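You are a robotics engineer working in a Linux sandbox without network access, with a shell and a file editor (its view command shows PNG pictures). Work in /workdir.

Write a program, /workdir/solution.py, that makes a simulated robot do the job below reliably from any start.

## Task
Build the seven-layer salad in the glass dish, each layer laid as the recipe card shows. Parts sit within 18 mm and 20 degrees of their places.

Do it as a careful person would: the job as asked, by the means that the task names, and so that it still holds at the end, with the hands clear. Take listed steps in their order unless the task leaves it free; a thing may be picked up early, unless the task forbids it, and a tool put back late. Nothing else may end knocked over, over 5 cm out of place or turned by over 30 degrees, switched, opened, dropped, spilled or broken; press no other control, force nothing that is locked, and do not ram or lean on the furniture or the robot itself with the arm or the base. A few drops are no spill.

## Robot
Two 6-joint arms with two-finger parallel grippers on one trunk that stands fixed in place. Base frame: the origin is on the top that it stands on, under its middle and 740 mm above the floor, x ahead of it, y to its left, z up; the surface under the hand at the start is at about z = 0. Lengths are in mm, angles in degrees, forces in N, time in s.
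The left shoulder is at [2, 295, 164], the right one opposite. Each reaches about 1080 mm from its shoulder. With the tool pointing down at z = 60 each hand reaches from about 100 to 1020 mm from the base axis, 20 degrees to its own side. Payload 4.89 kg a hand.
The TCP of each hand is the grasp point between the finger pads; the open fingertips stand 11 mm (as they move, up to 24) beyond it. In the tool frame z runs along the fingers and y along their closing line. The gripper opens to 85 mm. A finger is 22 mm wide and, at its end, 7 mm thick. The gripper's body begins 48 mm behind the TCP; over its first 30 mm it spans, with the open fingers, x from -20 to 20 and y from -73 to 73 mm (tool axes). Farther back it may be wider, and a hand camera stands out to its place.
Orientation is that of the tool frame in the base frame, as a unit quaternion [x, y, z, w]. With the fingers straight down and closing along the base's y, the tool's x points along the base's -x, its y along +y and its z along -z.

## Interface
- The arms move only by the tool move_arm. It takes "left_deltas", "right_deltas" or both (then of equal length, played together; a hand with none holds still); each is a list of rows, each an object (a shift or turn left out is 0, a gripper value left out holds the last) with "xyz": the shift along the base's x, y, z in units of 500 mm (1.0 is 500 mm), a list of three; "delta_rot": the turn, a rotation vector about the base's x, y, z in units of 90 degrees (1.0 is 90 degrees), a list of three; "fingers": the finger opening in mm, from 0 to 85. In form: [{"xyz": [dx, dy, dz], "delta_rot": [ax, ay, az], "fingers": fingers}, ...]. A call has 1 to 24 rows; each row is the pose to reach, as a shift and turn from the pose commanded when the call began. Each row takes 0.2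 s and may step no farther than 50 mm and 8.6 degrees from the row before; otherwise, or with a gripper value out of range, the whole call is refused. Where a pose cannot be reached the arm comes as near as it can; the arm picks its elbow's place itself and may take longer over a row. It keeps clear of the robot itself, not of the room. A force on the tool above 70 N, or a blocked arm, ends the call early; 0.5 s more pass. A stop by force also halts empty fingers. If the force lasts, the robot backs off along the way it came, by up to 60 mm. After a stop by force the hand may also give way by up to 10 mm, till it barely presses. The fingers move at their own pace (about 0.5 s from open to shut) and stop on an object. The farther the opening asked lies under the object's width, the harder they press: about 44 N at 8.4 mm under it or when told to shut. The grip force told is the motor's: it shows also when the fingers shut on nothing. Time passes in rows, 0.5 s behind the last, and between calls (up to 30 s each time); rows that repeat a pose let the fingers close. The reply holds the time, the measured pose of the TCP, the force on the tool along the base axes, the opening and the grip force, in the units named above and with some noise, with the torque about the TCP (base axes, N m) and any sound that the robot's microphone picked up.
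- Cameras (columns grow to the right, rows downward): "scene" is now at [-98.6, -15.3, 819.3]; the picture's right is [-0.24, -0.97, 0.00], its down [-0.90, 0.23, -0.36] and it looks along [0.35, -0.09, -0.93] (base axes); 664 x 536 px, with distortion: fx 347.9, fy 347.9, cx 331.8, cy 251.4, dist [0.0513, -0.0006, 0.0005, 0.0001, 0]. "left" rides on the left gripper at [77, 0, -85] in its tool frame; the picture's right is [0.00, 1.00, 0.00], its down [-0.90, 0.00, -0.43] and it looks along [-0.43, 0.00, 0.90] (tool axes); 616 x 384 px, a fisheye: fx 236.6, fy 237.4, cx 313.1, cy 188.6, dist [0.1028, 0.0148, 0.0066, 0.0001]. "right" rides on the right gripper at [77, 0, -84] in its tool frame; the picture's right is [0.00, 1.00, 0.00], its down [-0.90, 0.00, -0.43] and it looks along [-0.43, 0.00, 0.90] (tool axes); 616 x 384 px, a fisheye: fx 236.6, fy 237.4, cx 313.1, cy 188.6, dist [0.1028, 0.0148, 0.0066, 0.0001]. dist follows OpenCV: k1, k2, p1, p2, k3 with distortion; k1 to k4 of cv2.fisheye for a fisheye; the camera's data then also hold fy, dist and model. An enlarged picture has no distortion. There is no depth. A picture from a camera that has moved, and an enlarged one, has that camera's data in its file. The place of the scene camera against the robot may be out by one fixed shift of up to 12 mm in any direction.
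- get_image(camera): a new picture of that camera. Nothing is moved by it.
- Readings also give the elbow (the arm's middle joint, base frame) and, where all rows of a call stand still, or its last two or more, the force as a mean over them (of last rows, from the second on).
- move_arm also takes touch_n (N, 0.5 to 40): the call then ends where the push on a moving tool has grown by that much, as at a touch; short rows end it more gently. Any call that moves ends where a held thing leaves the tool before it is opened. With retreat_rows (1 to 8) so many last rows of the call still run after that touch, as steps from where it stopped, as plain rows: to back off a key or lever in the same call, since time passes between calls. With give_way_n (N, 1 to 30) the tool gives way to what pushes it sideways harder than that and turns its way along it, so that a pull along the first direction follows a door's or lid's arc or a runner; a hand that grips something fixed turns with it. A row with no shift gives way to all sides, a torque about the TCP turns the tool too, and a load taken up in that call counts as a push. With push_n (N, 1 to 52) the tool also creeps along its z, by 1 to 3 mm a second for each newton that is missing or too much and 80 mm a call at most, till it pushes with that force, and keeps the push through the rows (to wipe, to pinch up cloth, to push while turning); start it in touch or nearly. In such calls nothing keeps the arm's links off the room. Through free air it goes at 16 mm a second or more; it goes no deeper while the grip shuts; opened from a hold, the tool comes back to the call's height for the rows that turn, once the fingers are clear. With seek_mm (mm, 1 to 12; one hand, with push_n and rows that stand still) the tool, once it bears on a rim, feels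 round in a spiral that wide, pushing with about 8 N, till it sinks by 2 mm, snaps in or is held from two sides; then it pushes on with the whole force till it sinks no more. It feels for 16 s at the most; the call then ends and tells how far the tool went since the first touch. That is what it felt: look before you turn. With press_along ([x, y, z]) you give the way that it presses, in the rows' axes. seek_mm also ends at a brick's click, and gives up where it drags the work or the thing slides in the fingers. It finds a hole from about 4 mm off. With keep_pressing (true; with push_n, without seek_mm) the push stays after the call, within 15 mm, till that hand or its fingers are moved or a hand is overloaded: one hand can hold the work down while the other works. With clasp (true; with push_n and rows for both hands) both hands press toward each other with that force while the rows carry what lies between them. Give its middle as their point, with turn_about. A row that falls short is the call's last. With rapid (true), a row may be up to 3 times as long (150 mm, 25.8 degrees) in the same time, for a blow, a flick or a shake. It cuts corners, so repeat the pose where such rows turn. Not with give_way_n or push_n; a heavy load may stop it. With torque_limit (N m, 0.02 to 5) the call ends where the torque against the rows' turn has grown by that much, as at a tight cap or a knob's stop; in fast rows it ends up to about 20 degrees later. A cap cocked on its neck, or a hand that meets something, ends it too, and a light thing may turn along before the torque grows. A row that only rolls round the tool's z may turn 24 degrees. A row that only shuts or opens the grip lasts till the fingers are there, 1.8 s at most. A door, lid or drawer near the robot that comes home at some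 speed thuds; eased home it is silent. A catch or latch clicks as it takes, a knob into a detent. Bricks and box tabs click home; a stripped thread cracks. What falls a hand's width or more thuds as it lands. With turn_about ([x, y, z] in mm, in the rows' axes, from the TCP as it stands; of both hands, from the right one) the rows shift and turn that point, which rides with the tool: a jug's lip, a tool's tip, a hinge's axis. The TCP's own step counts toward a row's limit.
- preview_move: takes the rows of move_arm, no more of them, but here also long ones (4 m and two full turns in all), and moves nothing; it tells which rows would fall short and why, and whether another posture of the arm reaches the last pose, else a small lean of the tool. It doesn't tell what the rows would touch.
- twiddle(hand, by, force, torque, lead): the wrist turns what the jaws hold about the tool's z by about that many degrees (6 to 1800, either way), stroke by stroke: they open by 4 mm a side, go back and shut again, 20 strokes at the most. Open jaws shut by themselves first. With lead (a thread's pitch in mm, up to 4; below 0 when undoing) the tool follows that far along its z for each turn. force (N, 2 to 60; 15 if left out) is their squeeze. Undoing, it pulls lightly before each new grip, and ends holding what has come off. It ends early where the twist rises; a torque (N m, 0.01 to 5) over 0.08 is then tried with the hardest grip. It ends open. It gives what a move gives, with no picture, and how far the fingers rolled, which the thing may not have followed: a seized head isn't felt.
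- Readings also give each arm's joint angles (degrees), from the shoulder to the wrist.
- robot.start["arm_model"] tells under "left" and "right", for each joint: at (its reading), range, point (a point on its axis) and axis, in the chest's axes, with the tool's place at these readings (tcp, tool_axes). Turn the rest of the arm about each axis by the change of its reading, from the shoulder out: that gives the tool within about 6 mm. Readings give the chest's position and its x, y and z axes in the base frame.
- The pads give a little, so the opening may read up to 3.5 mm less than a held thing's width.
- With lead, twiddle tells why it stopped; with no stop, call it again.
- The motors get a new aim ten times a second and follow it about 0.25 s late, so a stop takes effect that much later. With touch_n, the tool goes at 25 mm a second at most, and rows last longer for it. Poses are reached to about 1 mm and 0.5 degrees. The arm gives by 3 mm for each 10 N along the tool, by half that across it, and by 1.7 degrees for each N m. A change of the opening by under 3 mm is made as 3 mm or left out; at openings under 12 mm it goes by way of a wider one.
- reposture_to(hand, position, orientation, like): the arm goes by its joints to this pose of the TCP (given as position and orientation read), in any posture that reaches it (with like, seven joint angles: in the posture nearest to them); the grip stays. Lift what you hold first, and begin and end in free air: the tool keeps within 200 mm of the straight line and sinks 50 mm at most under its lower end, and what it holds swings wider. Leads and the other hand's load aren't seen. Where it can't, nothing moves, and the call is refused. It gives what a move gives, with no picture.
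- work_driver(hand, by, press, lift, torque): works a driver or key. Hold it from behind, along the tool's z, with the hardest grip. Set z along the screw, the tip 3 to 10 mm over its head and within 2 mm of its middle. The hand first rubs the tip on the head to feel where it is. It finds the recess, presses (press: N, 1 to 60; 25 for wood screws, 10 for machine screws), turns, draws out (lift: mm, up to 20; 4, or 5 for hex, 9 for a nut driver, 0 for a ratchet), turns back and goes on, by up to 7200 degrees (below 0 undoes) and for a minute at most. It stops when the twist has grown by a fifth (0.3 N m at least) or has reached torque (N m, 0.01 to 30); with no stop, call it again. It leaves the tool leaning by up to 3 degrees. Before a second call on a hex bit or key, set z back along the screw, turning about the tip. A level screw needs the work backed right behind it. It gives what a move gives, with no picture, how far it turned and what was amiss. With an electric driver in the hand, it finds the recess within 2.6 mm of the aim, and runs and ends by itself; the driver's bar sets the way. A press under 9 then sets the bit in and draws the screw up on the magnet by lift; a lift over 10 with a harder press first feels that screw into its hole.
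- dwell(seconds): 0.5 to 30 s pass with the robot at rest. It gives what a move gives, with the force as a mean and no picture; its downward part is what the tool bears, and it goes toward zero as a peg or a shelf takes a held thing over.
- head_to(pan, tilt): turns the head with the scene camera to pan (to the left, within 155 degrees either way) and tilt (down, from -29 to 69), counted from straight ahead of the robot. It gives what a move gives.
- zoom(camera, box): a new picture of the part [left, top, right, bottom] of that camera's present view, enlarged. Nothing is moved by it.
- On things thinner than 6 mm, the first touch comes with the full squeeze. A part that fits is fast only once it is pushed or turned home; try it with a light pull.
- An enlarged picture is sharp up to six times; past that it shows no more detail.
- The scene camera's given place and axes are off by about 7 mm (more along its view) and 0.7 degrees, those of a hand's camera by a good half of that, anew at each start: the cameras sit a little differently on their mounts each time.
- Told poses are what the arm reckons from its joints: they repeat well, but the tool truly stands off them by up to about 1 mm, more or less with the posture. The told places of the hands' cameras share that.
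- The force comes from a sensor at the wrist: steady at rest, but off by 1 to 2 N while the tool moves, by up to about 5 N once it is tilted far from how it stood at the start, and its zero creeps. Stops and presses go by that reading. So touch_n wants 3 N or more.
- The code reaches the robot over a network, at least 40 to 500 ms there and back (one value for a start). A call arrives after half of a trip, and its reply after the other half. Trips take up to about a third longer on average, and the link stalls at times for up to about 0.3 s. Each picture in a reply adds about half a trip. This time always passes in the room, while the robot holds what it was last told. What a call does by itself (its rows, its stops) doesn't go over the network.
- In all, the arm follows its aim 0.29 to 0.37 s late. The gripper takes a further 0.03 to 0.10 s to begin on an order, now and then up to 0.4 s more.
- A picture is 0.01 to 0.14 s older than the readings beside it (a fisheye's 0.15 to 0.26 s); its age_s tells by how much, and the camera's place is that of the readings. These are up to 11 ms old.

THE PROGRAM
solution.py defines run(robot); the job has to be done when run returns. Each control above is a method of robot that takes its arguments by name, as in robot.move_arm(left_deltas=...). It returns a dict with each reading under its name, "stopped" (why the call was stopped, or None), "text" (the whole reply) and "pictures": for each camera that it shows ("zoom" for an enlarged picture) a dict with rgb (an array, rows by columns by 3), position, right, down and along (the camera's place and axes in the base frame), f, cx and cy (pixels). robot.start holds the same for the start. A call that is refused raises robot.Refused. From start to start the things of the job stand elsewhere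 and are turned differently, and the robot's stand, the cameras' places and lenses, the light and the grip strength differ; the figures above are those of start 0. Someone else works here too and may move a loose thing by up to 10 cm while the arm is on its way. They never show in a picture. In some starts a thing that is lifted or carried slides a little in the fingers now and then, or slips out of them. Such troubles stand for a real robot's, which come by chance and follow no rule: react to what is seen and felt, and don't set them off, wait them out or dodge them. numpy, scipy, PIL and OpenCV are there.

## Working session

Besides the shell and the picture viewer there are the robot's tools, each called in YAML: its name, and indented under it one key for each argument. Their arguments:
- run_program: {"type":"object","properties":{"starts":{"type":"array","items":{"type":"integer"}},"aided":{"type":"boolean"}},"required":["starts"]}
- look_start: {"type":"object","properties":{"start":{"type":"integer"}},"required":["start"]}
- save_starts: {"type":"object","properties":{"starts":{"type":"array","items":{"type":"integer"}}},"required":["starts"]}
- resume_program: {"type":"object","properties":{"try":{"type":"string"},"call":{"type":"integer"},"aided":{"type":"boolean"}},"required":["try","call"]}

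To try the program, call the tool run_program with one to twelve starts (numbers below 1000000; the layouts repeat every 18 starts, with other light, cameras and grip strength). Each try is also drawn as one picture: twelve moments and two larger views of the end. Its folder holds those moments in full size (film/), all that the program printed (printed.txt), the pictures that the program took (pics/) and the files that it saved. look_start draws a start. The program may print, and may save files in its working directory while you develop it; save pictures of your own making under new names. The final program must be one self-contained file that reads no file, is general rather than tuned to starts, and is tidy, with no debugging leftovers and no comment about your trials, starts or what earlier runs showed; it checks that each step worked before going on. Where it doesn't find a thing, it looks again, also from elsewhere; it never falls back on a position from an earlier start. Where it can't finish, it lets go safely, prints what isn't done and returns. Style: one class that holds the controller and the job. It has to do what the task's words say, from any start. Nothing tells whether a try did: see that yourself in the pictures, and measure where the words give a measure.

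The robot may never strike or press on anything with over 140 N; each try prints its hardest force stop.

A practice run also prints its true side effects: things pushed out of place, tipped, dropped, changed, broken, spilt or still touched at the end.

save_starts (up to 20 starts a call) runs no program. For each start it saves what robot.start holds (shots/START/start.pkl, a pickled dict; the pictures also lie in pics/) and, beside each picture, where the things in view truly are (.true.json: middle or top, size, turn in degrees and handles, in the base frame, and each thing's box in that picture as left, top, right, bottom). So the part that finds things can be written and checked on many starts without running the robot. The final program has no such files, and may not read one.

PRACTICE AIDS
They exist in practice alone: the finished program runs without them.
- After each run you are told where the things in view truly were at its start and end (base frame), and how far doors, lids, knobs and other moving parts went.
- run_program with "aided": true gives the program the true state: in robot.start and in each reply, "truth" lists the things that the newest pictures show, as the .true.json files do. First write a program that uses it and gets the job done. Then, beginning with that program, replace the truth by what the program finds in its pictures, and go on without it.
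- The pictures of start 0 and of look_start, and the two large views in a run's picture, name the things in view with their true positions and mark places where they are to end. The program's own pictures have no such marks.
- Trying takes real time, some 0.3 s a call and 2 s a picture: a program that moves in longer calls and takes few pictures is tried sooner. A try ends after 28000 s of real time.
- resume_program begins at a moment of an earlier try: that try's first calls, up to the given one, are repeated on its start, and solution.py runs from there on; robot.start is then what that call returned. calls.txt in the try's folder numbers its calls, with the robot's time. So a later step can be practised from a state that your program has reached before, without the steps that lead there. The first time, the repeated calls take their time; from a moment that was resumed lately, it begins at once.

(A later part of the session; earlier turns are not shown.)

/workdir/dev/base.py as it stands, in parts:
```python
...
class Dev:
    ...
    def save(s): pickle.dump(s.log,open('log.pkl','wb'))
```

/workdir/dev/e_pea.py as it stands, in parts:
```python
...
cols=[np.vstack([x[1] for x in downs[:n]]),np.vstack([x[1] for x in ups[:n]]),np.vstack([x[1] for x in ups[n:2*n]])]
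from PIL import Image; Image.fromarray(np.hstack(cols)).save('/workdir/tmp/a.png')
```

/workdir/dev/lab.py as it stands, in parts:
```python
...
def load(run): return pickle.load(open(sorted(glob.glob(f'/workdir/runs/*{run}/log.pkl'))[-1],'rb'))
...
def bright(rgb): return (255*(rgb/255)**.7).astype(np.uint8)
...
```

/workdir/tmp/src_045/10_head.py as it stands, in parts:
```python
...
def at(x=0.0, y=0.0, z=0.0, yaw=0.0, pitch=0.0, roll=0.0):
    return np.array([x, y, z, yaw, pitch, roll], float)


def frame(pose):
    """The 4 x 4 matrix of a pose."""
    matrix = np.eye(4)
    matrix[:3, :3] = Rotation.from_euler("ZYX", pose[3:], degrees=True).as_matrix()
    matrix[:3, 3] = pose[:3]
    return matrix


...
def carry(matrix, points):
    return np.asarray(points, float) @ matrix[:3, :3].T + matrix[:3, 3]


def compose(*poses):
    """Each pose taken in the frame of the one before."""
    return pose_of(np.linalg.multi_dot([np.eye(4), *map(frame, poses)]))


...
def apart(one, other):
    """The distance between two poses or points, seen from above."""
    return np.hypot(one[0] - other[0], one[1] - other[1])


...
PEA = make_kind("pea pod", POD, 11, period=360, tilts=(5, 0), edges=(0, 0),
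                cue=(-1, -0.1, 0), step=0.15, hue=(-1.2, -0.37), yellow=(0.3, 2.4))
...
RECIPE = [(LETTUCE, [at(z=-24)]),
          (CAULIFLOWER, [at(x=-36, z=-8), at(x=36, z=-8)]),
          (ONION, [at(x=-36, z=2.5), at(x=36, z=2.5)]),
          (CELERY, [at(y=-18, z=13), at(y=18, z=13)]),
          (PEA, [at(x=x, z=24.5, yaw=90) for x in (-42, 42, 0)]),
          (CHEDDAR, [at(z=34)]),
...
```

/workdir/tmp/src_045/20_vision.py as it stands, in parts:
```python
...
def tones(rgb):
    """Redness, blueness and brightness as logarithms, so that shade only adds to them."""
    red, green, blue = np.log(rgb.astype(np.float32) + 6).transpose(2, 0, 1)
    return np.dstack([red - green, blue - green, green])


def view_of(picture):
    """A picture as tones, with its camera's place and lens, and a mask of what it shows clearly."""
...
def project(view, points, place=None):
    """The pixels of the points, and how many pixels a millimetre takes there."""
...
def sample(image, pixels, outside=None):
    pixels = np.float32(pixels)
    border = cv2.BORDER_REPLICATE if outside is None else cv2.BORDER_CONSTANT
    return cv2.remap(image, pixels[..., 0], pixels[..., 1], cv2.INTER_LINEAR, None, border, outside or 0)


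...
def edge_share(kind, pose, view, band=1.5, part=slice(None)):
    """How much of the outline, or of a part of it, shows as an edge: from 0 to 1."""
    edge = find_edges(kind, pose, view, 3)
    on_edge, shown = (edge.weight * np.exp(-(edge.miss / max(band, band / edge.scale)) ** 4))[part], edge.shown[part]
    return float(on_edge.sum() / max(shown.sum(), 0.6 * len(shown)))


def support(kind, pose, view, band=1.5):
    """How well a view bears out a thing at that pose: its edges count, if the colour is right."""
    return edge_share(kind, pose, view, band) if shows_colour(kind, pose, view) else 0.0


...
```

```bash
cd /workdir; ls runs/046_start3006 runs/046_start3006/film; ls runs/046_start3006/pics | head -40 | tr '\n' ' '; ls runs/046_start3006/pics | wc -l; head -60 runs/046_start3006/calls.txt | cut -c1-150
```

```text
runs/046_start3006:
calls.txt
film
film.png
pics
printed.txt
solution.py

runs/046_start3006/film:
00_0s.png
01_31s.png
02_62s.png
03_86s.png
04_112s.png
05_144s.png
06_190s.png
07_238s.png
08_297s.png
09_371s.png
10_487s.png
11_587s.png
000_left.json 000_left.png 000_right.json 000_right.png 000_scene.json 000_scene.png 007_scene.json 007_scene.png 008_zoom.json 008_zoom.png 009_zoom.json 009_zoom.png 010_zoom.json 010_zoom.png 011_zoom.json 011_zoom.png 012_zoom.json 012_zoom.png 013_zoom.json 013_zoom.png 018_left.json 018_left.png 022_left.json 022_left.png 025_left.json 025_left.png 029_left.json 029_left.png 032_left.json 032_left.png 036_left.json 036_left.png 039_left.json 039_left.png 048_left.json 048_left.png 052_left.json 052_left.png 058_left.json 058_left.png 218
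1 2.4 s move_arm
2 5.2 s move_arm
3 10.2 s move_arm
4 15.2 s move_arm
5 15.3 s get_image
6 15.4 s zoom
7 15.6 s zoom
8 15.8 s zoom
9 16.1 s zoom
10 16.2 s zoom
11 16.4 s zoom
12 30.9 s move_arm
13 31.1 s preview_move
14 34.2 s move_arm
15 34.4 s get_image
16 34.5 s preview_move
17 37.2 s move_arm
18 37.3 s get_image
19 37.5 s preview_move
20 40.5 s move_arm
21 40.6 s get_image
22 40.8 s preview_move
23 43.8 s move_arm
24 43.9 s get_image
25 45.3 s preview_move
26 48.1 s move_arm
27 48.2 s get_image
28 48.7 s preview_move
29 50.3 s move_arm
30 50.4 s get_image
31 51.0 s preview_move
32 52.4 s move_arm
33 52.5 s get_image
34 55.0 s move_arm
35 57.0 s move_arm
36 58.2 s move_arm
37 60.7 s move_arm
38 62.1 s move_arm
39 63.7 s move_arm
40 63.8 s get_image
41 64.1 s preview_move
42 64.3 s preview_move
43 66.9 s move_arm
44 67.0 s get_image
45 67.3 s preview_move
46 68.9 s move_arm
47 73.3 s move_arm
48 73.4 s get_image
49 75.8 s move_arm
50 77.1 s move_arm
51 78.5 s move_arm
52 80.3 s move_arm
53 80.5 s preview_move
54 81.8 s move_arm
55 82.0 s get_image
56 82.5 s preview_move
57 85.6 s move_arm
58 85.8 s get_image
59 87.3 s preview_move
60 88.9 s move_arm
```

```bash
cd /workdir/dev; cat ../runs/046_start3006/pics/058_left.json | head -c 900; echo; cat > chk.py <<'E'
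# chk.py RUN:x,y,yaw ... : for each layer, the hand picture over the dish in which that layer's slots fit best; slots drawn in
from lab import *
import json
from PIL import Image
rows=[]
for arg in sys.argv[1:]:
    run,p=arg.split(':'); x,y,yaw=map(float,p.split(',')); D=at(x,y,40,yaw)
    views=[]
    for f in sorted(glob.glob(f'/workdir/runs/*{run}/pics/*_left.png')+glob.glob(f'/workdir/runs/*{run}/pics/*_right.png')):
        j=json.load(open(f[:-3]+'json')); rgb=np.array(Image.open(f).convert('RGB'))
        pic={'rgb':rgb,**j}
        v=view_of(pic)
        if apart(v.place[:3,3],D)<90 and 230<v.place[2,3]<330:
            px=project(v,np.array([[200+a,b,0] for a in range(-300,300,20) for b in range(-300,300,20)]))[0]
            views.append((f,rgb,v))
    row=[]
    for k,S in RECIPE:
        best=None
        for f,rgb,v in views:
            for flip in (0,180):
                sc=np.mean([max(edge_share(k,compose(D+at(yaw=flip),s+at(yaw=t)),v,3) for t in ((0,180) if k is PEA else (0,))) for s in S])
                if best is None or sc>best[0]: best=(sc,f,rgb,v,flip)
        sc,f,rgb,v,flip=best; Df=D+at(yaw=flip); z=S[0][2]+k.edges[0]
        g=np.dstack(np.meshgrid(np.arange(-100,100,1.),np.arange(65,-65,-1.),[z]))
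        px=project(v,carry(frame(Df),g))[0]; im=cv2.remap(bright(rgb),np.float32(px[...,0]),np.float32(px[...,1]),cv2.INTER_CUBIC)
        for s in S:
            o=carry(frame(s),np.c_[k.outline,np.zeros(96)])
            for q in o[::3]: im[int(65-q[1]),int(100+q[0])]=(255,0,255)
        cv2.putText(im,f'{run[-4:]} {os.path.basename(f)[:3]} {sc:.2f}',(2,10),0,.35,(255,255,255)); row.append(im)
    rows.append(np.hstack(row))
Image.fromarray(np.vstack(rows)).save('/workdir/tmp/a.png')
E
python3 chk.py 046_start3006:295,-99,160 046_start3007:230,125,-29 046_start3009:289,5,-90 046_start3011:292,-61,15 046_start3012:234,-50,-97 046_start3013:259,-26,-10 046_start3017:251,-81,-26
```

```text
{"position": [222.9, -73.7, 152.8], "right": [0.3395, 0.9406, 0.002], "down": [0.8473, -0.3067, 0.4337], "along": [0.4085, -0.1456, -0.9011], "f": 236.6, "cx": 313.1, "cy": 188.6, "fy": 237.4, "dist": [0.1028, 0.0148, 0.0066, 0.0001], "model": "fisheye", "age_s": 0.22}
```

View /workdir/tmp/a.png

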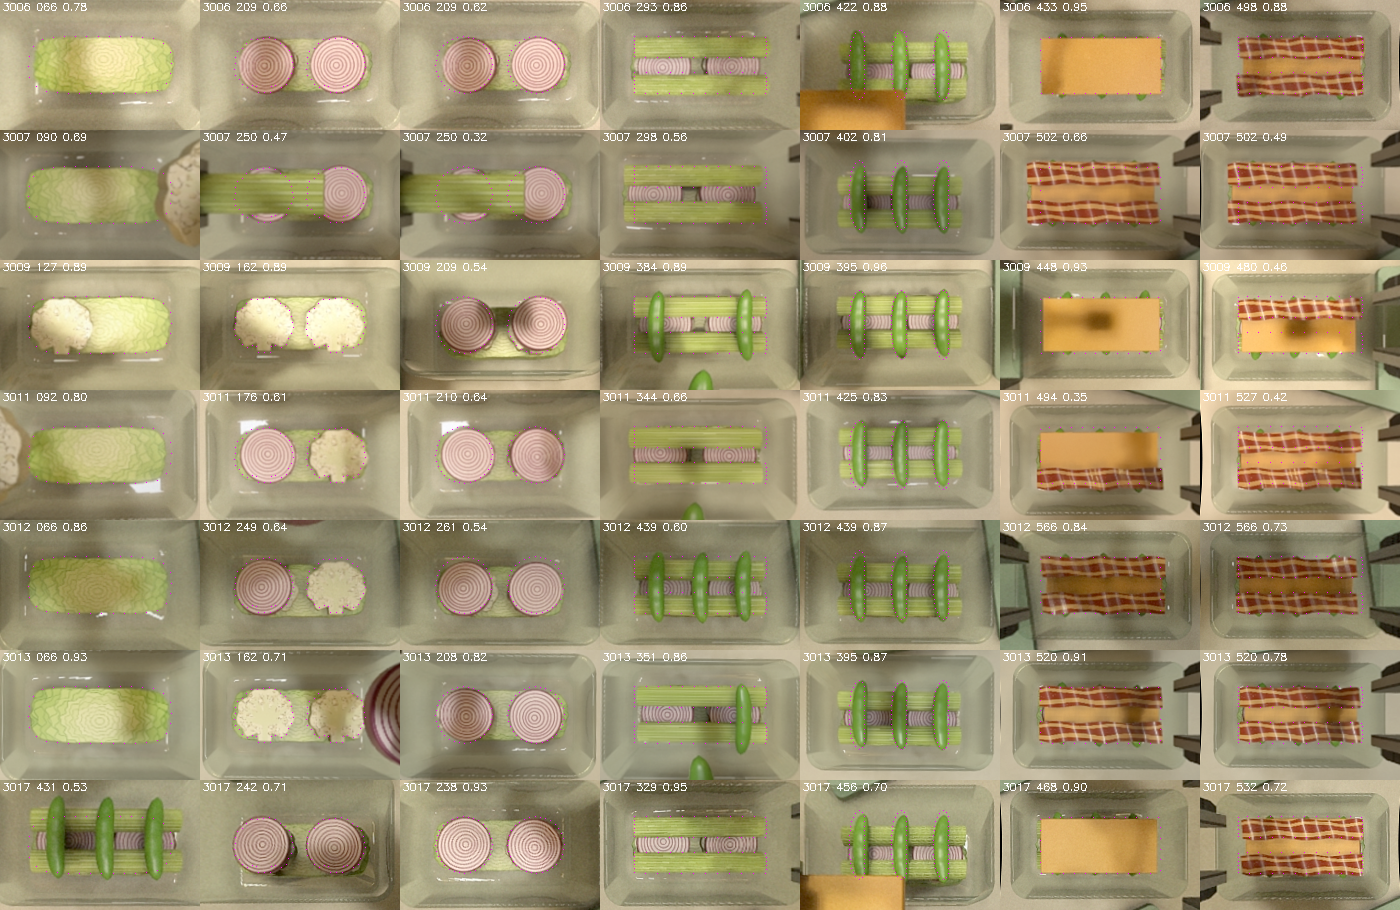

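```bash
cd /workdir; python3 - <<'E'
from PIL import Image; import glob
fs=[f for f in sorted(glob.glob('runs/046_start3006/pics/*_left.png')+glob.glob('runs/046_start3006/pics/*_right.png')) if 125<=int(f.split('/')[-1][:3])<=175]
print([f.split('/')[-1] for f in fs])
ims=[Image.open(f).convert('RGB').resize((410,256)) for f in fs[:12]]
M=Image.new('RGB',(410*3,256*4))
for i,im in enumerate(ims): M.paste(im,(410*(i%3),256*(i//3)))
M.save('tmp/a.png')
E
```

```text
['128_left.png', '133_left.png', '141_left.png', '144_left.png', '147_left.png', '151_left.png', '159_left.png', '163_left.png', '167_left.png', '175_left.png']
```

View /workdir/tmp/a.png

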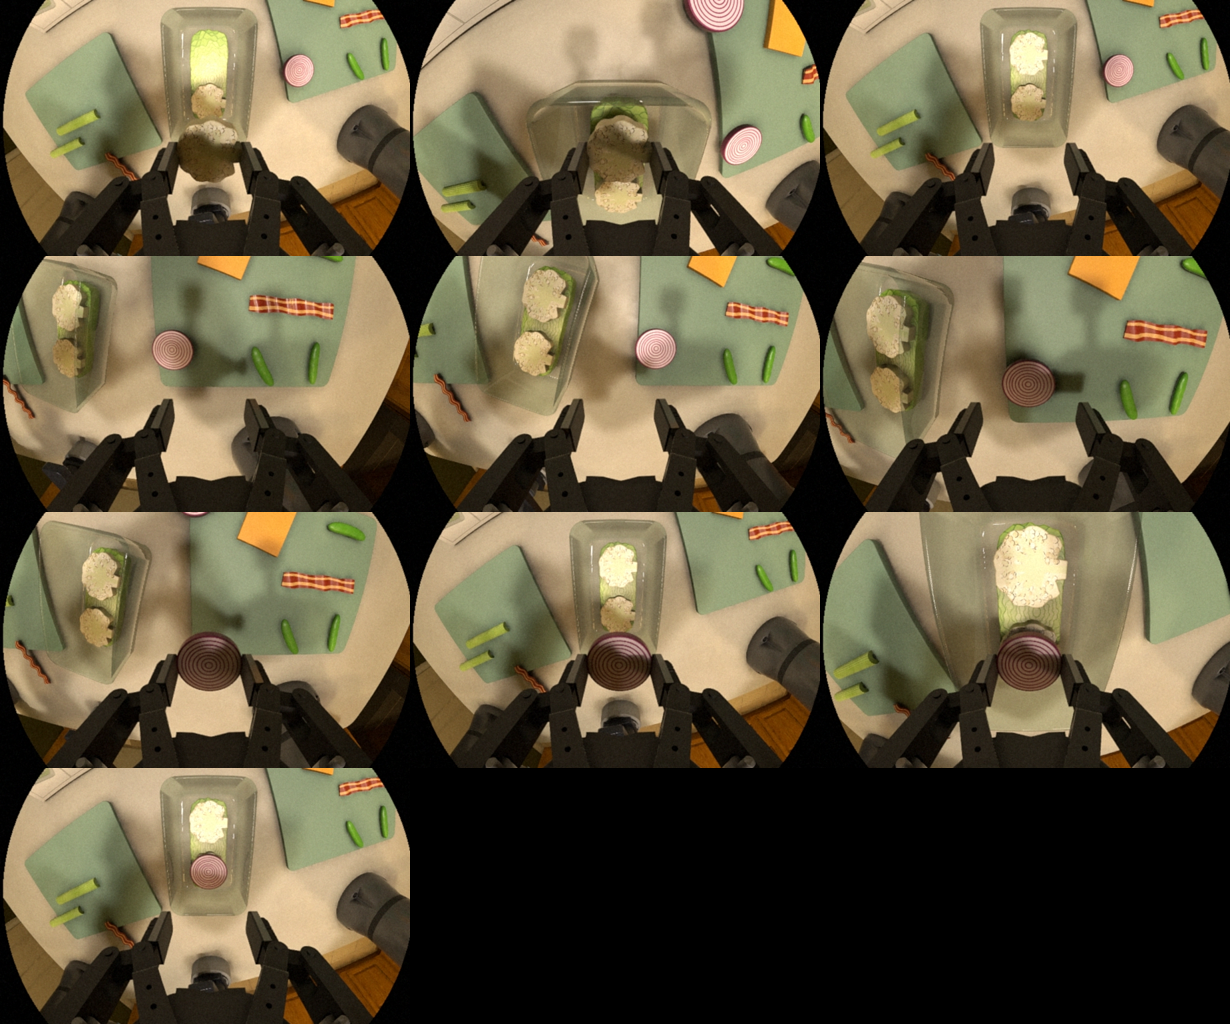

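run_program:
  starts: [3018,3019,3020,3021,3022,3023,3036,3037,3038,3039,3040,3041]

```text
start 3018: the program ran to its end; ended at 624 s after 446 calls; force stops 0; side effects: none; picture: runs/047_start3018/film.png
truly, at the start (base frame, mm): glass dish middle [251.0, -85.0, 40.0], turned 8.0 degrees; iceberg slab middle [431.0, 208.0, 22.0], turned 167.0 degrees; cauliflower slice middle [350.0, 75.0, 18.0], turned 86.0 degrees; cauliflower slice middle [255.0, 50.0, 18.0], turned 59.0 degrees; onion slice middle [432.0, -233.0, 17.0], turned 64.0 degrees; onion slice middle [300.0, -225.0, 17.0], turned -102.0 degrees; celery stick middle [320.0, 318.0, 17.0], turned 100.0 degrees; celery stick middle [273.0, 212.0, 18.0], turned -89.0 degrees; pea pod middle [246.0, -346.0, 18.0], turned -96.0 degrees; pea pod middle [246.0, -400.0, 18.0], turned -88.0 degrees; pea pod middle [322.0, -426.0, 18.0], turned 176.0 degrees; cheddar slice middle [441.0, -390.0, 15.0], turned -33.0 degrees; bacon rasher middle [337.0, -305.0, 16.0], turned -1.0 degrees; bacon rasher middle [91.0, 154.0, 4.0], turned 58.0 degrees; recipe card middle [586.0, -72.0, 133.0], turned -89.0 degrees; prep board middle [319.0, 170.0, 6.0], turned -90.0 degrees
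truly, at the end (base frame, mm): glass dish middle [251.0, -85.0, 40.0], turned 8.0 degrees; iceberg slab middle [252.0, -84.0, 16.0], turned -172.0 degrees; cauliflower slice middle [287.0, -79.0, 32.0], turned 6.0 degrees; onion slice middle [286.0, -80.0, 42.0], turned 72.0 degrees; onion slice middle [215.0, -90.0, 42.0], turned -93.0 degrees; celery stick middle [249.0, -66.0, 53.0], turned -172.0 degrees; celery stick middle [253.0, -102.0, 53.0], turned -172.0 degrees; pea pod middle [209.0, -90.0, 64.0], turned 7.0 degrees; pea pod middle [292.0, -78.0, 64.0], turned 8.0 degrees; pea pod middle [249.0, -83.0, 64.0], turned 8.0 degrees; cheddar slice middle [251.0, -83.0, 74.0], turned 8.0 degrees; bacon rasher middle [249.0, -66.0, 82.0], turned 8.0 degrees; bacon rasher middle [253.0, -102.0, 82.0], turned 8.0 degrees

start 3019: the program ran to its end; ended at 601 s after 516 calls; force stops 0; side effects: none; picture: runs/047_start3019/film.png
truly, at the start (base frame, mm): glass dish middle [345.0, -66.0, 40.0], turned -88.0 degrees; iceberg slab middle [415.0, 312.0, 22.0], turned 9.0 degrees; cauliflower slice middle [404.0, 116.0, 18.0], turned 74.0 degrees; cauliflower slice middle [285.0, 124.0, 18.0], turned 9.0 degrees; onion slice middle [405.0, -234.0, 17.0], turned 174.0 degrees; onion slice middle [225.0, -276.0, 17.0], turned -21.0 degrees; celery stick middle [319.0, 242.0, 18.0], turned -85.0 degrees; celery stick middle [264.0, 231.0, 18.0], turned -83.0 degrees; pea pod middle [258.0, -367.0, 18.0], turned 38.0 degrees; pea pod middle [281.0, -524.0, 6.0], turned -85.0 degrees; pea pod middle [367.0, -499.0, 18.0], turned -97.0 degrees; cheddar slice middle [437.0, -389.0, 16.0], turned -129.0 degrees; bacon rasher middle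 [325.0, -405.0, 16.0], turned -89.0 degrees; bacon rasher middle [170.0, 304.0, 13.0], turned -153.0 degrees; recipe card middle [565.0, -85.0, 133.0], turned -93.0 degrees; prep board middle [319.0, -360.0, 6.0], turned -90.0 degrees
truly, at the end (base frame, mm): glass dish middle [345.0, -66.0, 40.0], turned -88.0 degrees; iceberg slab middle [346.0, -67.0, 16.0], turned 92.0 degrees; cauliflower slice middle [347.0, -102.0, 32.0], turned -90.0 degrees; cauliflower slice middle [345.0, -31.0, 32.0], turned -90.0 degrees; onion slice middle [344.0, -31.0, 42.0], turned 175.0 degrees; onion slice middle [347.0, -102.0, 42.0], turned -20.0 degrees; celery stick middle [327.0, -64.0, 53.0], turned -88.0 degrees; celery stick middle [364.0, -63.0, 53.0], turned -88.0 degrees; pea pod middle [348.0, -109.0, 64.0], turned -88.0 degrees; pea pod middle [345.0, -66.0, 64.0], turned -89.0 degrees; pea pod middle [345.0, -24.0, 64.0], turned -89.0 degrees; cheddar slice middle [347.0, -69.0, 74.0], turned -89.0 degrees; bacon rasher middle [328.0, -67.0, 82.0], turned -89.0 degrees; bacon rasher middle [364.0, -67.0, 82.0], turned -89.0 degrees
Setback: the cauliflower is no longer where it was seen.
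Setback: the right arm fell short.

start 3020: the program ran to its end; ended at 574 s after 513 calls; force stops 0; side effects: none; picture: runs/047_start3020/film.png
truly, at the start (base frame, mm): glass dish middle [237.0, -38.0, 40.0], turned -86.0 degrees; iceberg slab middle [392.0, 275.0, 21.0], turned 26.0 degrees; cauliflower slice middle [335.0, 128.0, 18.0], turned -70.0 degrees; cauliflower slice middle [241.0, 135.0, 18.0], turned 48.0 degrees; onion slice middle [339.0, -187.0, 17.0], turned -163.0 degrees; onion slice middle [175.0, -216.0, 17.0], turned -177.0 degrees; celery stick middle [183.0, 304.0, 18.0], turned 91.0 degrees; celery stick middle [223.0, 262.0, 18.0], turned -89.0 degrees; pea pod middle [181.0, -284.0, 18.0], turned -75.0 degrees; pea pod middle [196.0, -350.0, 18.0], turned -88.0 degrees; pea pod middle [226.0, -432.0, 18.0], turned -167.0 degrees; cheddar slice middle [352.0, -313.0, 16.0], turned 72.0 degrees; bacon rasher middle [275.0, -355.0, 16.0], turned -89.0 degrees; bacon rasher middle [-32.0, 135.0, 4.0], turned 118.0 degrees; recipe card middle [519.0, -59.0, 133.0], turned -90.0 degrees; prep board middle [269.0, -310.0, 6.0], turned -90.0 degrees
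truly, at the end (base frame, mm): glass dish middle [237.0, -38.0, 40.0], turned -86.0 degrees; iceberg slab middle [237.0, -38.0, 16.0], turned 94.0 degrees; cauliflower slice middle [240.0, -75.0, 32.0], turned -87.0 degrees; cauliflower slice middle [234.0, -2.0, 32.0], turned -86.0 degrees; onion slice middle [235.0, -2.0, 42.0], turned -173.0 degrees; celery stick middle [255.0, -37.0, 53.0], turned 94.0 degrees; celery stick middle [219.0, -42.0, 53.0], turned -86.0 degrees; pea pod middle [234.0, 4.0, 64.0], turned -86.0 degrees; pea pod middle [239.0, -81.0, 64.0], turned -86.0 degrees; pea pod middle [237.0, -39.0, 64.0], turned -86.0 degrees; cheddar slice middle [235.0, -40.0, 74.0], turned 94.0 degrees; bacon rasher middle [255.0, -37.0, 82.0], turned -86.0 degrees; bacon rasher middle [218.0, -40.0, 82.0], turned 95.0 degrees

start 3021: the program ran to its end; ended at 585 s after 507 calls; force stops 0; side effects: none; picture: runs/047_start3021/film.png
truly, at the start (base frame, mm): glass dish middle [260.0, -48.0, 40.0], turned 0.0 degrees; iceberg slab middle [388.0, 312.0, 21.0], turned -12.0 degrees; cauliflower slice middle [301.0, 83.0, 18.0], turned 48.0 degrees; cauliflower slice middle [391.0, 192.0, 15.0], turned -129.0 degrees; onion slice middle [338.0, -193.0, 17.0], turned -116.0 degrees; onion slice middle [245.0, -239.0, 17.0], turned 9.0 degrees; celery stick middle [230.0, 348.0, 6.0], turned 1.0 degrees; celery stick middle [219.0, 233.0, 18.0], turned -89.0 degrees; pea pod middle [202.0, -310.0, 18.0], turned -90.0 degrees; pea pod middle [208.0, -364.0, 18.0], turned -82.0 degrees; pea pod middle [204.0, -429.0, 18.0], turned -50.0 degrees; cheddar slice middle [361.0, -353.0, 16.0], turned -85.0 degrees; bacon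 rasher middle [292.0, -429.0, 16.0], turned 104.0 degrees; bacon rasher middle [124.0, 245.0, 12.0], turned -18.0 degrees; recipe card middle [547.0, -31.0, 133.0], turned -89.0 degrees; prep board middle [265.0, 191.0, 6.0], turned -90.0 degrees
truly, at the end (base frame, mm): glass dish middle [260.0, -48.0, 40.0], turned 0.0 degrees; iceberg slab middle [261.0, -48.0, 16.0], turned -1.0 degrees; cauliflower slice middle [224.0, -47.0, 32.0], turned -1.0 degrees; cauliflower slice middle [299.0, -48.0, 32.0], turned -2.0 degrees; onion slice middle [225.0, -49.0, 42.0], turned 8.0 degrees; celery stick middle [260.0, -66.0, 53.0], turned 0.0 degrees; celery stick middle [261.0, -31.0, 53.0], turned 180.0 degrees; pea pod middle [219.0, -49.0, 64.0], turned -1.0 degrees; pea pod middle [300.0, -49.0, 64.0], turned -1.0 degrees; pea pod middle [261.0, -49.0, 64.0], turned 0.0 degrees; cheddar slice middle [261.0, -48.0, 74.0], turned 0.0 degrees; bacon rasher middle [261.0, -30.0, 82.0], turned 180.0 degrees; bacon rasher middle [261.0, -65.0, 82.0], turned 0.0 degrees
Setback: the fingers missed the celery.

start 3022: the program ran to its end; ended at 730 s after 524 calls; force stops 0; side effects: none; picture: runs/047_start3022/film.png
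truly, at the start (base frame, mm): glass dish middle [236.0, -106.0, 40.0], turned -88.0 degrees; iceberg slab middle [401.0, 215.0, 22.0], turned -89.0 degrees; cauliflower slice middle [376.0, 45.0, 18.0], turned -169.0 degrees; cauliflower slice middle [267.0, 78.0, 18.0], turned -125.0 degrees; onion slice middle [356.0, -236.0, 17.0], turned 88.0 degrees; onion slice middle [275.0, -276.0, 17.0], turned 56.0 degrees; celery stick middle [328.0, 218.0, 18.0], turned -91.0 degrees; celery stick middle [273.0, 212.0, 18.0], turned -89.0 degrees; pea pod middle [260.0, -343.0, 18.0], turned 102.0 degrees; pea pod middle [323.0, -527.0, 6.0], turned 83.0 degrees; pea pod middle [226.0, -474.0, 18.0], turned 83.0 degrees; cheddar slice middle [441.0, -480.0, 15.0], turned 1.0 degrees; bacon rasher middle [325.0, -405.0, 16.0], turned -89.0 degrees; bacon rasher middle [120.0, 204.0, 4.0], turned 150.0 degrees; recipe card middle [566.0, -32.0, 133.0], turned -87.0 degrees; prep board middle [319.0, 170.0, 6.0], turned -90.0 degrees
truly, at the end (base frame, mm): glass dish middle [236.0, -106.0, 40.0], turned -88.0 degrees; iceberg slab middle [236.0, -106.0, 16.0], turned -89.0 degrees; cauliflower slice middle [236.0, -142.0, 32.0], turned -89.0 degrees; onion slice middle [233.0, -70.0, 42.0], turned 89.0 degrees; onion slice middle [237.0, -141.0, 42.0], turned 57.0 degrees; celery stick middle [218.0, -107.0, 53.0], turned -88.0 degrees; celery stick middle [254.0, -107.0, 53.0], turned -88.0 degrees; pea pod middle [238.0, -149.0, 64.0], turned -88.0 degrees; pea pod middle [236.0, -107.0, 64.0], turned -88.0 degrees; cheddar slice middle [238.0, -105.0, 74.0], turned -88.0 degrees; bacon rasher middle [254.0, -106.0, 82.0], turned -88.0 degrees; bacon rasher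 middle [219.0, -106.0, 82.0], turned 93.0 degrees
Setback: the left arm fell short.
Setback: the pea pod cannot be brought to the dish.

start 3023: the program ran to its end; ended at 742 s after 628 calls; force stops 0; side effects: none; picture: runs/047_start3023/film.png
truly, at the start (base frame, mm): glass dish middle [281.0, 115.0, 40.0], turned -90.0 degrees; iceberg slab middle [411.0, 480.0, 22.0], turned 64.0 degrees; cauliflower slice middle [354.0, 280.0, 18.0], turned -106.0 degrees; cauliflower slice middle [237.0, 289.0, 18.0], turned 164.0 degrees; onion slice middle [395.0, -91.0, 17.0], turned -95.0 degrees; onion slice middle [311.0, -97.0, 17.0], turned 63.0 degrees; celery stick middle [323.0, 418.0, 18.0], turned -88.0 degrees; celery stick middle [253.0, 409.0, 18.0], turned -91.0 degrees; pea pod middle [251.0, -157.0, 18.0], turned -101.0 degrees; pea pod middle [248.0, -297.0, 18.0], turned -37.0 degrees; pea pod middle [320.0, -15.0, 6.0], turned -94.0 degrees; cheddar slice middle [437.0, -236.0, 15.0], turned -13.0 degrees; bacon rasher middle [324.0, -223.0, 16.0], turned -94.0 degrees; bacon rasher middle [182.0, 474.0, 4.0], turned 94.0 degrees; recipe card middle [595.0, 89.0, 133.0], turned -90.0 degrees; prep board middle [317.0, 369.0, 6.0], turned -87.0 degrees
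truly, at the end (base frame, mm): glass dish middle [281.0, 115.0, 40.0], turned -90.0 degrees; iceberg slab middle [280.0, 114.0, 16.0], turned 89.0 degrees; cauliflower slice middle [281.0, 151.0, 32.0], turned -90.0 degrees; cauliflower slice middle [282.0, 79.0, 32.0], turned -90.0 degrees; onion slice middle [281.0, 78.0, 42.0], turned -95.0 degrees; celery stick middle [264.0, 116.0, 53.0], turned -90.0 degrees; celery stick middle [300.0, 114.0, 53.0], turned -90.0 degrees; pea pod middle [281.0, 73.0, 64.0], turned -90.0 degrees; pea pod middle [283.0, 115.0, 64.0], turned -90.0 degrees; pea pod middle [282.0, 156.0, 64.0], turned -91.0 degrees; cheddar slice middle [281.0, 114.0, 74.0], turned 90.0 degrees; bacon rasher middle [263.0, 114.0, 82.0], turned -90.0 degrees; bacon rasher middle [299.0, 113.0, 82.0], turned 90.0 degrees
Setback: the right hand has no free grip on the bacon.

start 3036: the program ran to its end; ended at 567 s after 454 calls; force stops 0; side effects: none; picture: runs/047_start3036/film.png
truly, at the start (base frame, mm): glass dish middle [251.0, -84.0, 40.0], turned 8.0 degrees; iceberg slab middle [431.0, 208.0, 22.0], turned 167.0 degrees; cauliflower slice middle [350.0, 75.0, 18.0], turned 86.0 degrees; cauliflower slice middle [255.0, 50.0, 18.0], turned 59.0 degrees; onion slice middle [432.0, -233.0, 17.0], turned 64.0 degrees; onion slice middle [300.0, -225.0, 17.0], turned -102.0 degrees; celery stick middle [320.0, 318.0, 17.0], turned 100.0 degrees; celery stick middle [273.0, 212.0, 18.0], turned -89.0 degrees; pea pod middle [246.0, -346.0, 18.0], turned -96.0 degrees; pea pod middle [246.0, -400.0, 18.0], turned -88.0 degrees; pea pod middle [322.0, -426.0, 18.0], turned 176.0 degrees; cheddar slice middle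 [442.0, -390.0, 15.0], turned -33.0 degrees; bacon rasher middle [337.0, -305.0, 16.0], turned -1.0 degrees; bacon rasher middle [91.0, 154.0, 4.0], turned 58.0 degrees; recipe card middle [586.0, -71.0, 133.0], turned -89.0 degrees; prep board middle [319.0, -360.0, 6.0], turned -90.0 degrees
truly, at the end (base frame, mm): glass dish middle [251.0, -84.0, 40.0], turned 8.0 degrees; iceberg slab middle [252.0, -84.0, 16.0], turned -172.0 degrees; cauliflower slice middle [287.0, -79.0, 32.0], turned 7.0 degrees; cauliflower slice middle [216.0, -90.0, 32.0], turned 7.0 degrees; onion slice middle [286.0, -80.0, 42.0], turned 72.0 degrees; onion slice middle [215.0, -90.0, 42.0], turned -94.0 degrees; celery stick middle [249.0, -67.0, 53.0], turned -172.0 degrees; celery stick middle [255.0, -102.0, 53.0], turned -172.0 degrees; pea pod middle [210.0, -91.0, 64.0], turned 8.0 degrees; pea pod middle [252.0, -85.0, 64.0], turned 8.0 degrees; pea pod middle [292.0, -77.0, 64.0], turned 8.0 degrees; cheddar slice middle [251.0, -86.0, 74.0], turned 7.0 degrees; bacon rasher middle [248.0, -66.0, 82.0], turned 7.0 degrees; bacon rasher middle [253.0, -102.0, 82.0], turned 8.0 degrees

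start 3037: the program ran to its end; ended at 623 s after 488 calls; force stops 0; side effects: none; picture: runs/047_start3037/film.png
truly, at the start (base frame, mm): glass dish middle [345.0, -66.0, 40.0], turned -88.0 degrees; iceberg slab middle [415.0, 312.0, 22.0], turned 9.0 degrees; cauliflower slice middle [404.0, 116.0, 18.0], turned 74.0 degrees; cauliflower slice middle [285.0, 124.0, 18.0], turned 9.0 degrees; onion slice middle [405.0, -234.0, 17.0], turned 174.0 degrees; onion slice middle [225.0, -276.0, 17.0], turned -21.0 degrees; celery stick middle [319.0, 242.0, 18.0], turned -85.0 degrees; celery stick middle [264.0, 231.0, 18.0], turned -83.0 degrees; pea pod middle [258.0, -367.0, 18.0], turned 38.0 degrees; pea pod middle [281.0, -524.0, 6.0], turned -85.0 degrees; pea pod middle [367.0, -499.0, 18.0], turned -97.0 degrees; cheddar slice middle [437.0, -389.0, 16.0], turned -129.0 degrees; bacon rasher middle [325.0, -405.0, 16.0], turned -89.0 degrees; bacon rasher middle [170.0, 304.0, 13.0], turned -153.0 degrees; recipe card middle [565.0, -85.0, 133.0], turned -93.0 degrees; prep board middle [314.0, 193.0, 6.0], turned -84.0 degrees
truly, at the end (base frame, mm): glass dish middle [346.0, -66.0, 40.0], turned -88.0 degrees; iceberg slab middle [346.0, -67.0, 16.0], turned 92.0 degrees; cauliflower slice middle [345.0, -31.0, 32.0], turned -90.0 degrees; cauliflower slice middle [348.0, -102.0, 32.0], turned -90.0 degrees; onion slice middle [345.0, -30.0, 42.0], turned 175.0 degrees; onion slice middle [346.0, -103.0, 42.0], turned -20.0 degrees; celery stick middle [328.0, -67.0, 53.0], turned -89.0 degrees; celery stick middle [364.0, -64.0, 53.0], turned -89.0 degrees; pea pod middle [347.0, -109.0, 64.0], turned -88.0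 degrees; pea pod middle [346.0, -66.0, 64.0], turned -88.0 degrees; pea pod middle [346.0, -24.0, 64.0], turned -89.0 degrees; cheddar slice middle [345.0, -68.0, 74.0], turned -89.0 degrees; bacon rasher middle [328.0, -66.0, 82.0], turned -88.0 degrees; bacon rasher middle [364.0, -66.0, 82.0], turned -88.0 degrees
Setback: the cauliflower is no longer where it was seen.

start 3038: the program ran to its end; ended at 558 s after 511 calls; force stops 0; side effects: none; picture: runs/047_start3038/film.png
truly, at the start (base frame, mm): glass dish middle [237.0, -38.0, 40.0], turned -86.0 degrees; iceberg slab middle [392.0, 275.0, 21.0], turned 26.0 degrees; cauliflower slice middle [335.0, 128.0, 18.0], turned -70.0 degrees; cauliflower slice middle [241.0, 135.0, 18.0], turned 48.0 degrees; onion slice middle [339.0, -187.0, 17.0], turned -163.0 degrees; onion slice middle [175.0, -216.0, 17.0], turned -177.0 degrees; celery stick middle [183.0, 304.0, 18.0], turned 91.0 degrees; celery stick middle [223.0, 262.0, 18.0], turned -89.0 degrees; pea pod middle [181.0, -284.0, 18.0], turned -75.0 degrees; pea pod middle [196.0, -350.0, 18.0], turned -88.0 degrees; pea pod middle [226.0, -432.0, 18.0], turned -167.0 degrees; cheddar slice middle [352.0, -313.0, 16.0], turned 72.0 degrees; bacon rasher middle [275.0, -355.0, 16.0], turned -89.0 degrees; bacon rasher middle [-33.0, 135.0, 4.0], turned 118.0 degrees; recipe card middle [519.0, -58.0, 133.0], turned -90.0 degrees; prep board middle [269.0, -310.0, 6.0], turned -90.0 degrees
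truly, at the end (base frame, mm): glass dish middle [237.0, -38.0, 40.0], turned -86.0 degrees; iceberg slab middle [237.0, -39.0, 16.0], turned 95.0 degrees; cauliflower slice middle [235.0, -2.0, 32.0], turned -87.0 degrees; cauliflower slice middle [241.0, -75.0, 32.0], turned -86.0 degrees; celery stick middle [255.0, -37.0, 53.0], turned 94.0 degrees; celery stick middle [219.0, -39.0, 53.0], turned -86.0 degrees; pea pod middle [233.0, 4.0, 64.0], turned -86.0 degrees; pea pod middle [241.0, -79.0, 64.0], turned -86.0 degrees; pea pod middle [237.0, -38.0, 64.0], turned -86.0 degrees; cheddar slice middle [234.0, -39.0, 74.0], turned 94.0 degrees; bacon rasher middle [254.0, -36.0, 82.0], turned -86.0 degrees; bacon rasher middle [218.0, -41.0, 82.0], turned 94.0 degrees

start 3039: the program ran to its end; ended at 659 s after 480 calls; force stops 0; side effects: none; picture: runs/047_start3039/film.png
truly, at the start (base frame, mm): glass dish middle [260.0, -48.0, 40.0], turned 0.0 degrees; iceberg slab middle [388.0, 312.0, 21.0], turned -12.0 degrees; cauliflower slice middle [301.0, 83.0, 18.0], turned 48.0 degrees; cauliflower slice middle [391.0, 192.0, 15.0], turned -129.0 degrees; onion slice middle [338.0, -193.0, 17.0], turned -116.0 degrees; onion slice middle [245.0, -239.0, 17.0], turned 9.0 degrees; celery stick middle [230.0, 348.0, 6.0], turned 1.0 degrees; celery stick middle [219.0, 233.0, 18.0], turned -89.0 degrees; pea pod middle [202.0, -310.0, 18.0], turned -90.0 degrees; pea pod middle [208.0, -364.0, 18.0], turned -82.0 degrees; pea pod middle [204.0, -429.0, 18.0], turned -50.0 degrees; cheddar slice middle [361.0, -353.0, 16.0], turned -85.0 degrees; bacon rasher middle [292.0, -429.0, 16.0], turned 104.0 degrees; bacon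 rasher middle [124.0, 245.0, 12.0], turned -18.0 degrees; recipe card middle [547.0, -31.0, 133.0], turned -89.0 degrees; prep board middle [265.0, 191.0, 6.0], turned -90.0 degrees
truly, at the end (base frame, mm): glass dish middle [260.0, -48.0, 40.0], turned 0.0 degrees; iceberg slab middle [261.0, -48.0, 16.0], turned -1.0 degrees; cauliflower slice middle [224.0, -48.0, 32.0], turned -2.0 degrees; cauliflower slice middle [297.0, -48.0, 32.0], turned -3.0 degrees; onion slice middle [225.0, -48.0, 42.0], turned 8.0 degrees; celery stick middle [260.0, -30.0, 53.0], turned 0.0 degrees; celery stick middle [259.0, -66.0, 53.0], turned 0.0 degrees; pea pod middle [217.0, -49.0, 64.0], turned 0.0 degrees; cheddar slice middle [260.0, -49.0, 74.0], turned 0.0 degrees; bacon rasher middle [259.0, -29.0, 82.0], turned -180.0 degrees; bacon rasher middle [259.0, -67.0, 82.0], turned 0.0 degrees

start 3040: the program ran to its end; ended at 914 s after 562 calls; force stops 0; side effects: none; picture: runs/047_start3040/film.png
truly, at the start (base frame, mm): glass dish middle [236.0, -106.0, 40.0], turned -88.0 degrees; iceberg slab middle [401.0, 215.0, 22.0], turned -89.0 degrees; cauliflower slice middle [376.0, 45.0, 18.0], turned -169.0 degrees; cauliflower slice middle [267.0, 78.0, 18.0], turned -125.0 degrees; onion slice middle [356.0, -236.0, 17.0], turned 88.0 degrees; onion slice middle [275.0, -276.0, 17.0], turned 56.0 degrees; celery stick middle [328.0, 218.0, 18.0], turned -91.0 degrees; celery stick middle [273.0, 212.0, 18.0], turned -89.0 degrees; pea pod middle [260.0, -343.0, 18.0], turned 102.0 degrees; pea pod middle [323.0, -527.0, 6.0], turned 83.0 degrees; pea pod middle [226.0, -474.0, 18.0], turned 83.0 degrees; cheddar slice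 middle [441.0, -480.0, 15.0], turned 1.0 degrees; bacon rasher middle [325.0, -405.0, 16.0], turned -89.0 degrees; bacon rasher middle [120.0, 204.0, 4.0], turned 150.0 degrees; recipe card middle [566.0, -32.0, 133.0], turned -87.0 degrees; prep board middle [319.0, 170.0, 6.0], turned -90.0 degrees
truly, at the end (base frame, mm): glass dish middle [236.0, -106.0, 40.0], turned -88.0 degrees; iceberg slab middle [236.0, -105.0, 16.0], turned -89.0 degrees; celery stick middle [218.0, -109.0, 53.0], turned -88.0 degrees; celery stick middle [254.0, -106.0, 53.0], turned -88.0 degrees; pea pod middle [237.0, -148.0, 64.0], turned -88.0 degrees; pea pod middle [235.0, -64.0, 64.0], turned -88.0 degrees; pea pod middle [235.0, -106.0, 64.0], turned -88.0 degrees; cheddar slice middle [234.0, -105.0, 74.0], turned -88.0 degrees; bacon rasher middle [253.0, -105.0, 82.0], turned -88.0 degrees; bacon rasher middle [218.0, -106.0, 82.0], turned 92.0 degrees
Setback: the celery is no longer where it was seen.
Setback: the left arm fell short.
Setback: the pea pod cannot be brought to the dish.
Setback: the cheddar slipped out.

start 3041: the program ran to its end; ended at 790 s after 710 calls; force stops 0; side effects: none; picture: runs/047_start3041/film.png
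truly, at the start (base frame, mm): glass dish middle [281.0, 115.0, 40.0], turned -90.0 degrees; iceberg slab middle [411.0, 480.0, 22.0], turned 64.0 degrees; cauliflower slice middle [354.0, 280.0, 18.0], turned -106.0 degrees; cauliflower slice middle [237.0, 289.0, 18.0], turned 164.0 degrees; onion slice middle [395.0, -91.0, 17.0], turned -95.0 degrees; onion slice middle [311.0, -97.0, 17.0], turned 63.0 degrees; celery stick middle [323.0, 418.0, 18.0], turned -88.0 degrees; celery stick middle [253.0, 409.0, 18.0], turned -91.0 degrees; pea pod middle [251.0, -157.0, 18.0], turned -101.0 degrees; pea pod middle [248.0, -297.0, 18.0], turned -37.0 degrees; pea pod middle [320.0, -15.0, 6.0], turned -94.0 degrees; cheddar slice middle [437.0, -236.0, 15.0], turned -13.0 degrees; bacon rasher middle [324.0, -223.0, 16.0], turned -94.0 degrees; bacon rasher middle [182.0, 474.0, 4.0], turned 94.0 degrees; recipe card middle [595.0, 89.0, 133.0], turned -90.0 degrees; prep board middle [322.0, -177.0, 6.0], turned -95.0 degrees
truly, at the end (base frame, mm): glass dish middle [281.0, 115.0, 40.0], turned -90.0 degrees; iceberg slab middle [280.0, 114.0, 16.0], turned 89.0 degrees; cauliflower slice middle [280.0, 150.0, 32.0], turned -91.0 degrees; cauliflower slice middle [281.0, 77.0, 32.0], turned -93.0 degrees; celery stick middle [263.0, 117.0, 53.0], turned -91.0 degrees; celery stick middle [299.0, 115.0, 53.0], turned -90.0 degrees; pea pod middle [281.0, 73.0, 64.0], turned -90.0 degrees; pea pod middle [281.0, 115.0, 64.0], turned -90.0 degrees; pea pod middle [281.0, 157.0, 64.0], turned -90.0 degrees; cheddar slice middle [281.0, 114.0, 74.0], turned -90.0 degrees; bacon rasher middle [262.0, 115.0, 82.0], turned -90.0 degrees; bacon rasher middle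 [299.0, 115.0, 82.0], turned 89.0 degrees
Setback: the dish is not where it was seen.
Setback: the celery slipped out.
Setback: the right hand has no free grip on the bacon.
Setback: the fingers do not get down beside the bacon.
```

```bash
cd /workdir/dev; python3 - <<'E'
s=open('chk.py').read()
s=s.replace("max(edge_share(k,compose(D+at(yaw=flip),s+at(yaw=t)),v,3)","max(support(k,compose(D+at(yaw=flip),s+at(yaw=t)),v,4)")
s=s.replace("sc=np.mean([","sc=np.min([")
s=s.replace("        v=view_of(pic)\n","        v=view_of(pic); L=v.tones.reshape(-1,3); L=L[L[:,2]>np.percentile(L[:,2],80)]\n        ring=project(v,carry(frame(D),np.array([(a,b,-34) for a in range(-60,61,10) for b in (-42,42)])))[0]; v.tones-=np.median(sample(v.tones,ring[None])[0],axis=0)*np.float32([1,1,0])+np.float32([.06,0,0])\n")
open('chk.py','w').write(s)
E
python3 chk.py 047_start3018:251,-85,8 047_start3020:237,-38,-86 047_start3021:260,-48,0 047_start3022:236,-106,-88 047_start3023:281,115,-90 047_start3038:237,-38,-86 047_start3039:260,-48,0 047_start3040:236,-106,-88 047_start3041:281,115,-90
```

```text
(no output)
```

View /workdir/tmp/a.png

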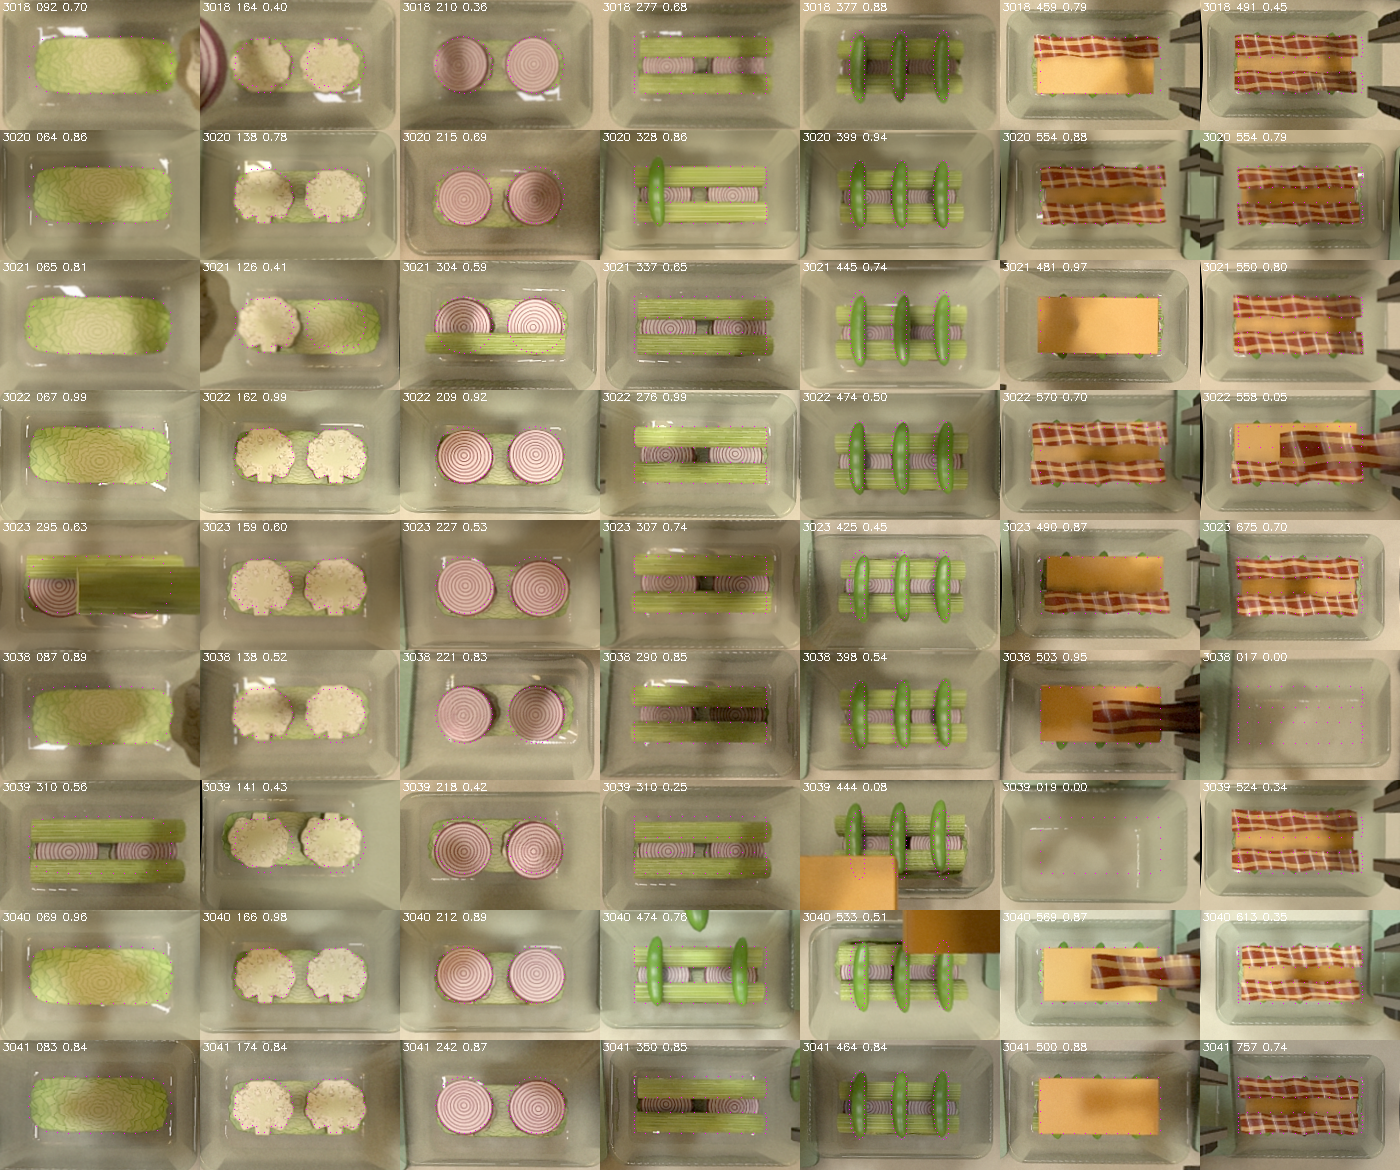

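```bash
cd /workdir; cat runs/047_start3041/printed.txt; grep -n 'zoom' runs/047_start3041/calls.txt | awk '{print $1,$2,$3}' | awk 'NR%6==1' ; ls runs/047_start3041/pics/*scene.png; echo; ls runs/047_start3019/pics/*scene.png; ls runs/047_start3041/pics/*.png | sed 's/.*\///' | head -40 | tr '\n' ' '
```

```text
Setback: the dish is not where it was seen.
Setback: the celery slipped out.
Setback: the right hand has no free grip on the bacon.
Setback: the fingers do not get down beside the bacon.
6:6 14.5 s
runs/047_start3041/pics/000_scene.png
runs/047_start3041/pics/006_scene.png

runs/047_start3019/pics/000_scene.png
runs/047_start3019/pics/007_scene.png
000_left.png 000_right.png 000_scene.png 006_scene.png 007_zoom.png 008_zoom.png 009_zoom.png 010_zoom.png 011_zoom.png 012_zoom.png 017_left.png 021_left.png 024_left.png 028_left.png 032_left.png 035_left.png 039_left.png 042_left.png 046_left.png 049_left.png 053_left.png 056_left.png 065_left.png 069_left.png 074_left.png 083_left.png 086_left.png 090_left.png 093_left.png 102_left.png 106_left.png 111_left.png 119_left.png 128_right.png 131_right.png 134_right.png 138_right.png 141_right.png 144_right.png 148_right.png 
```

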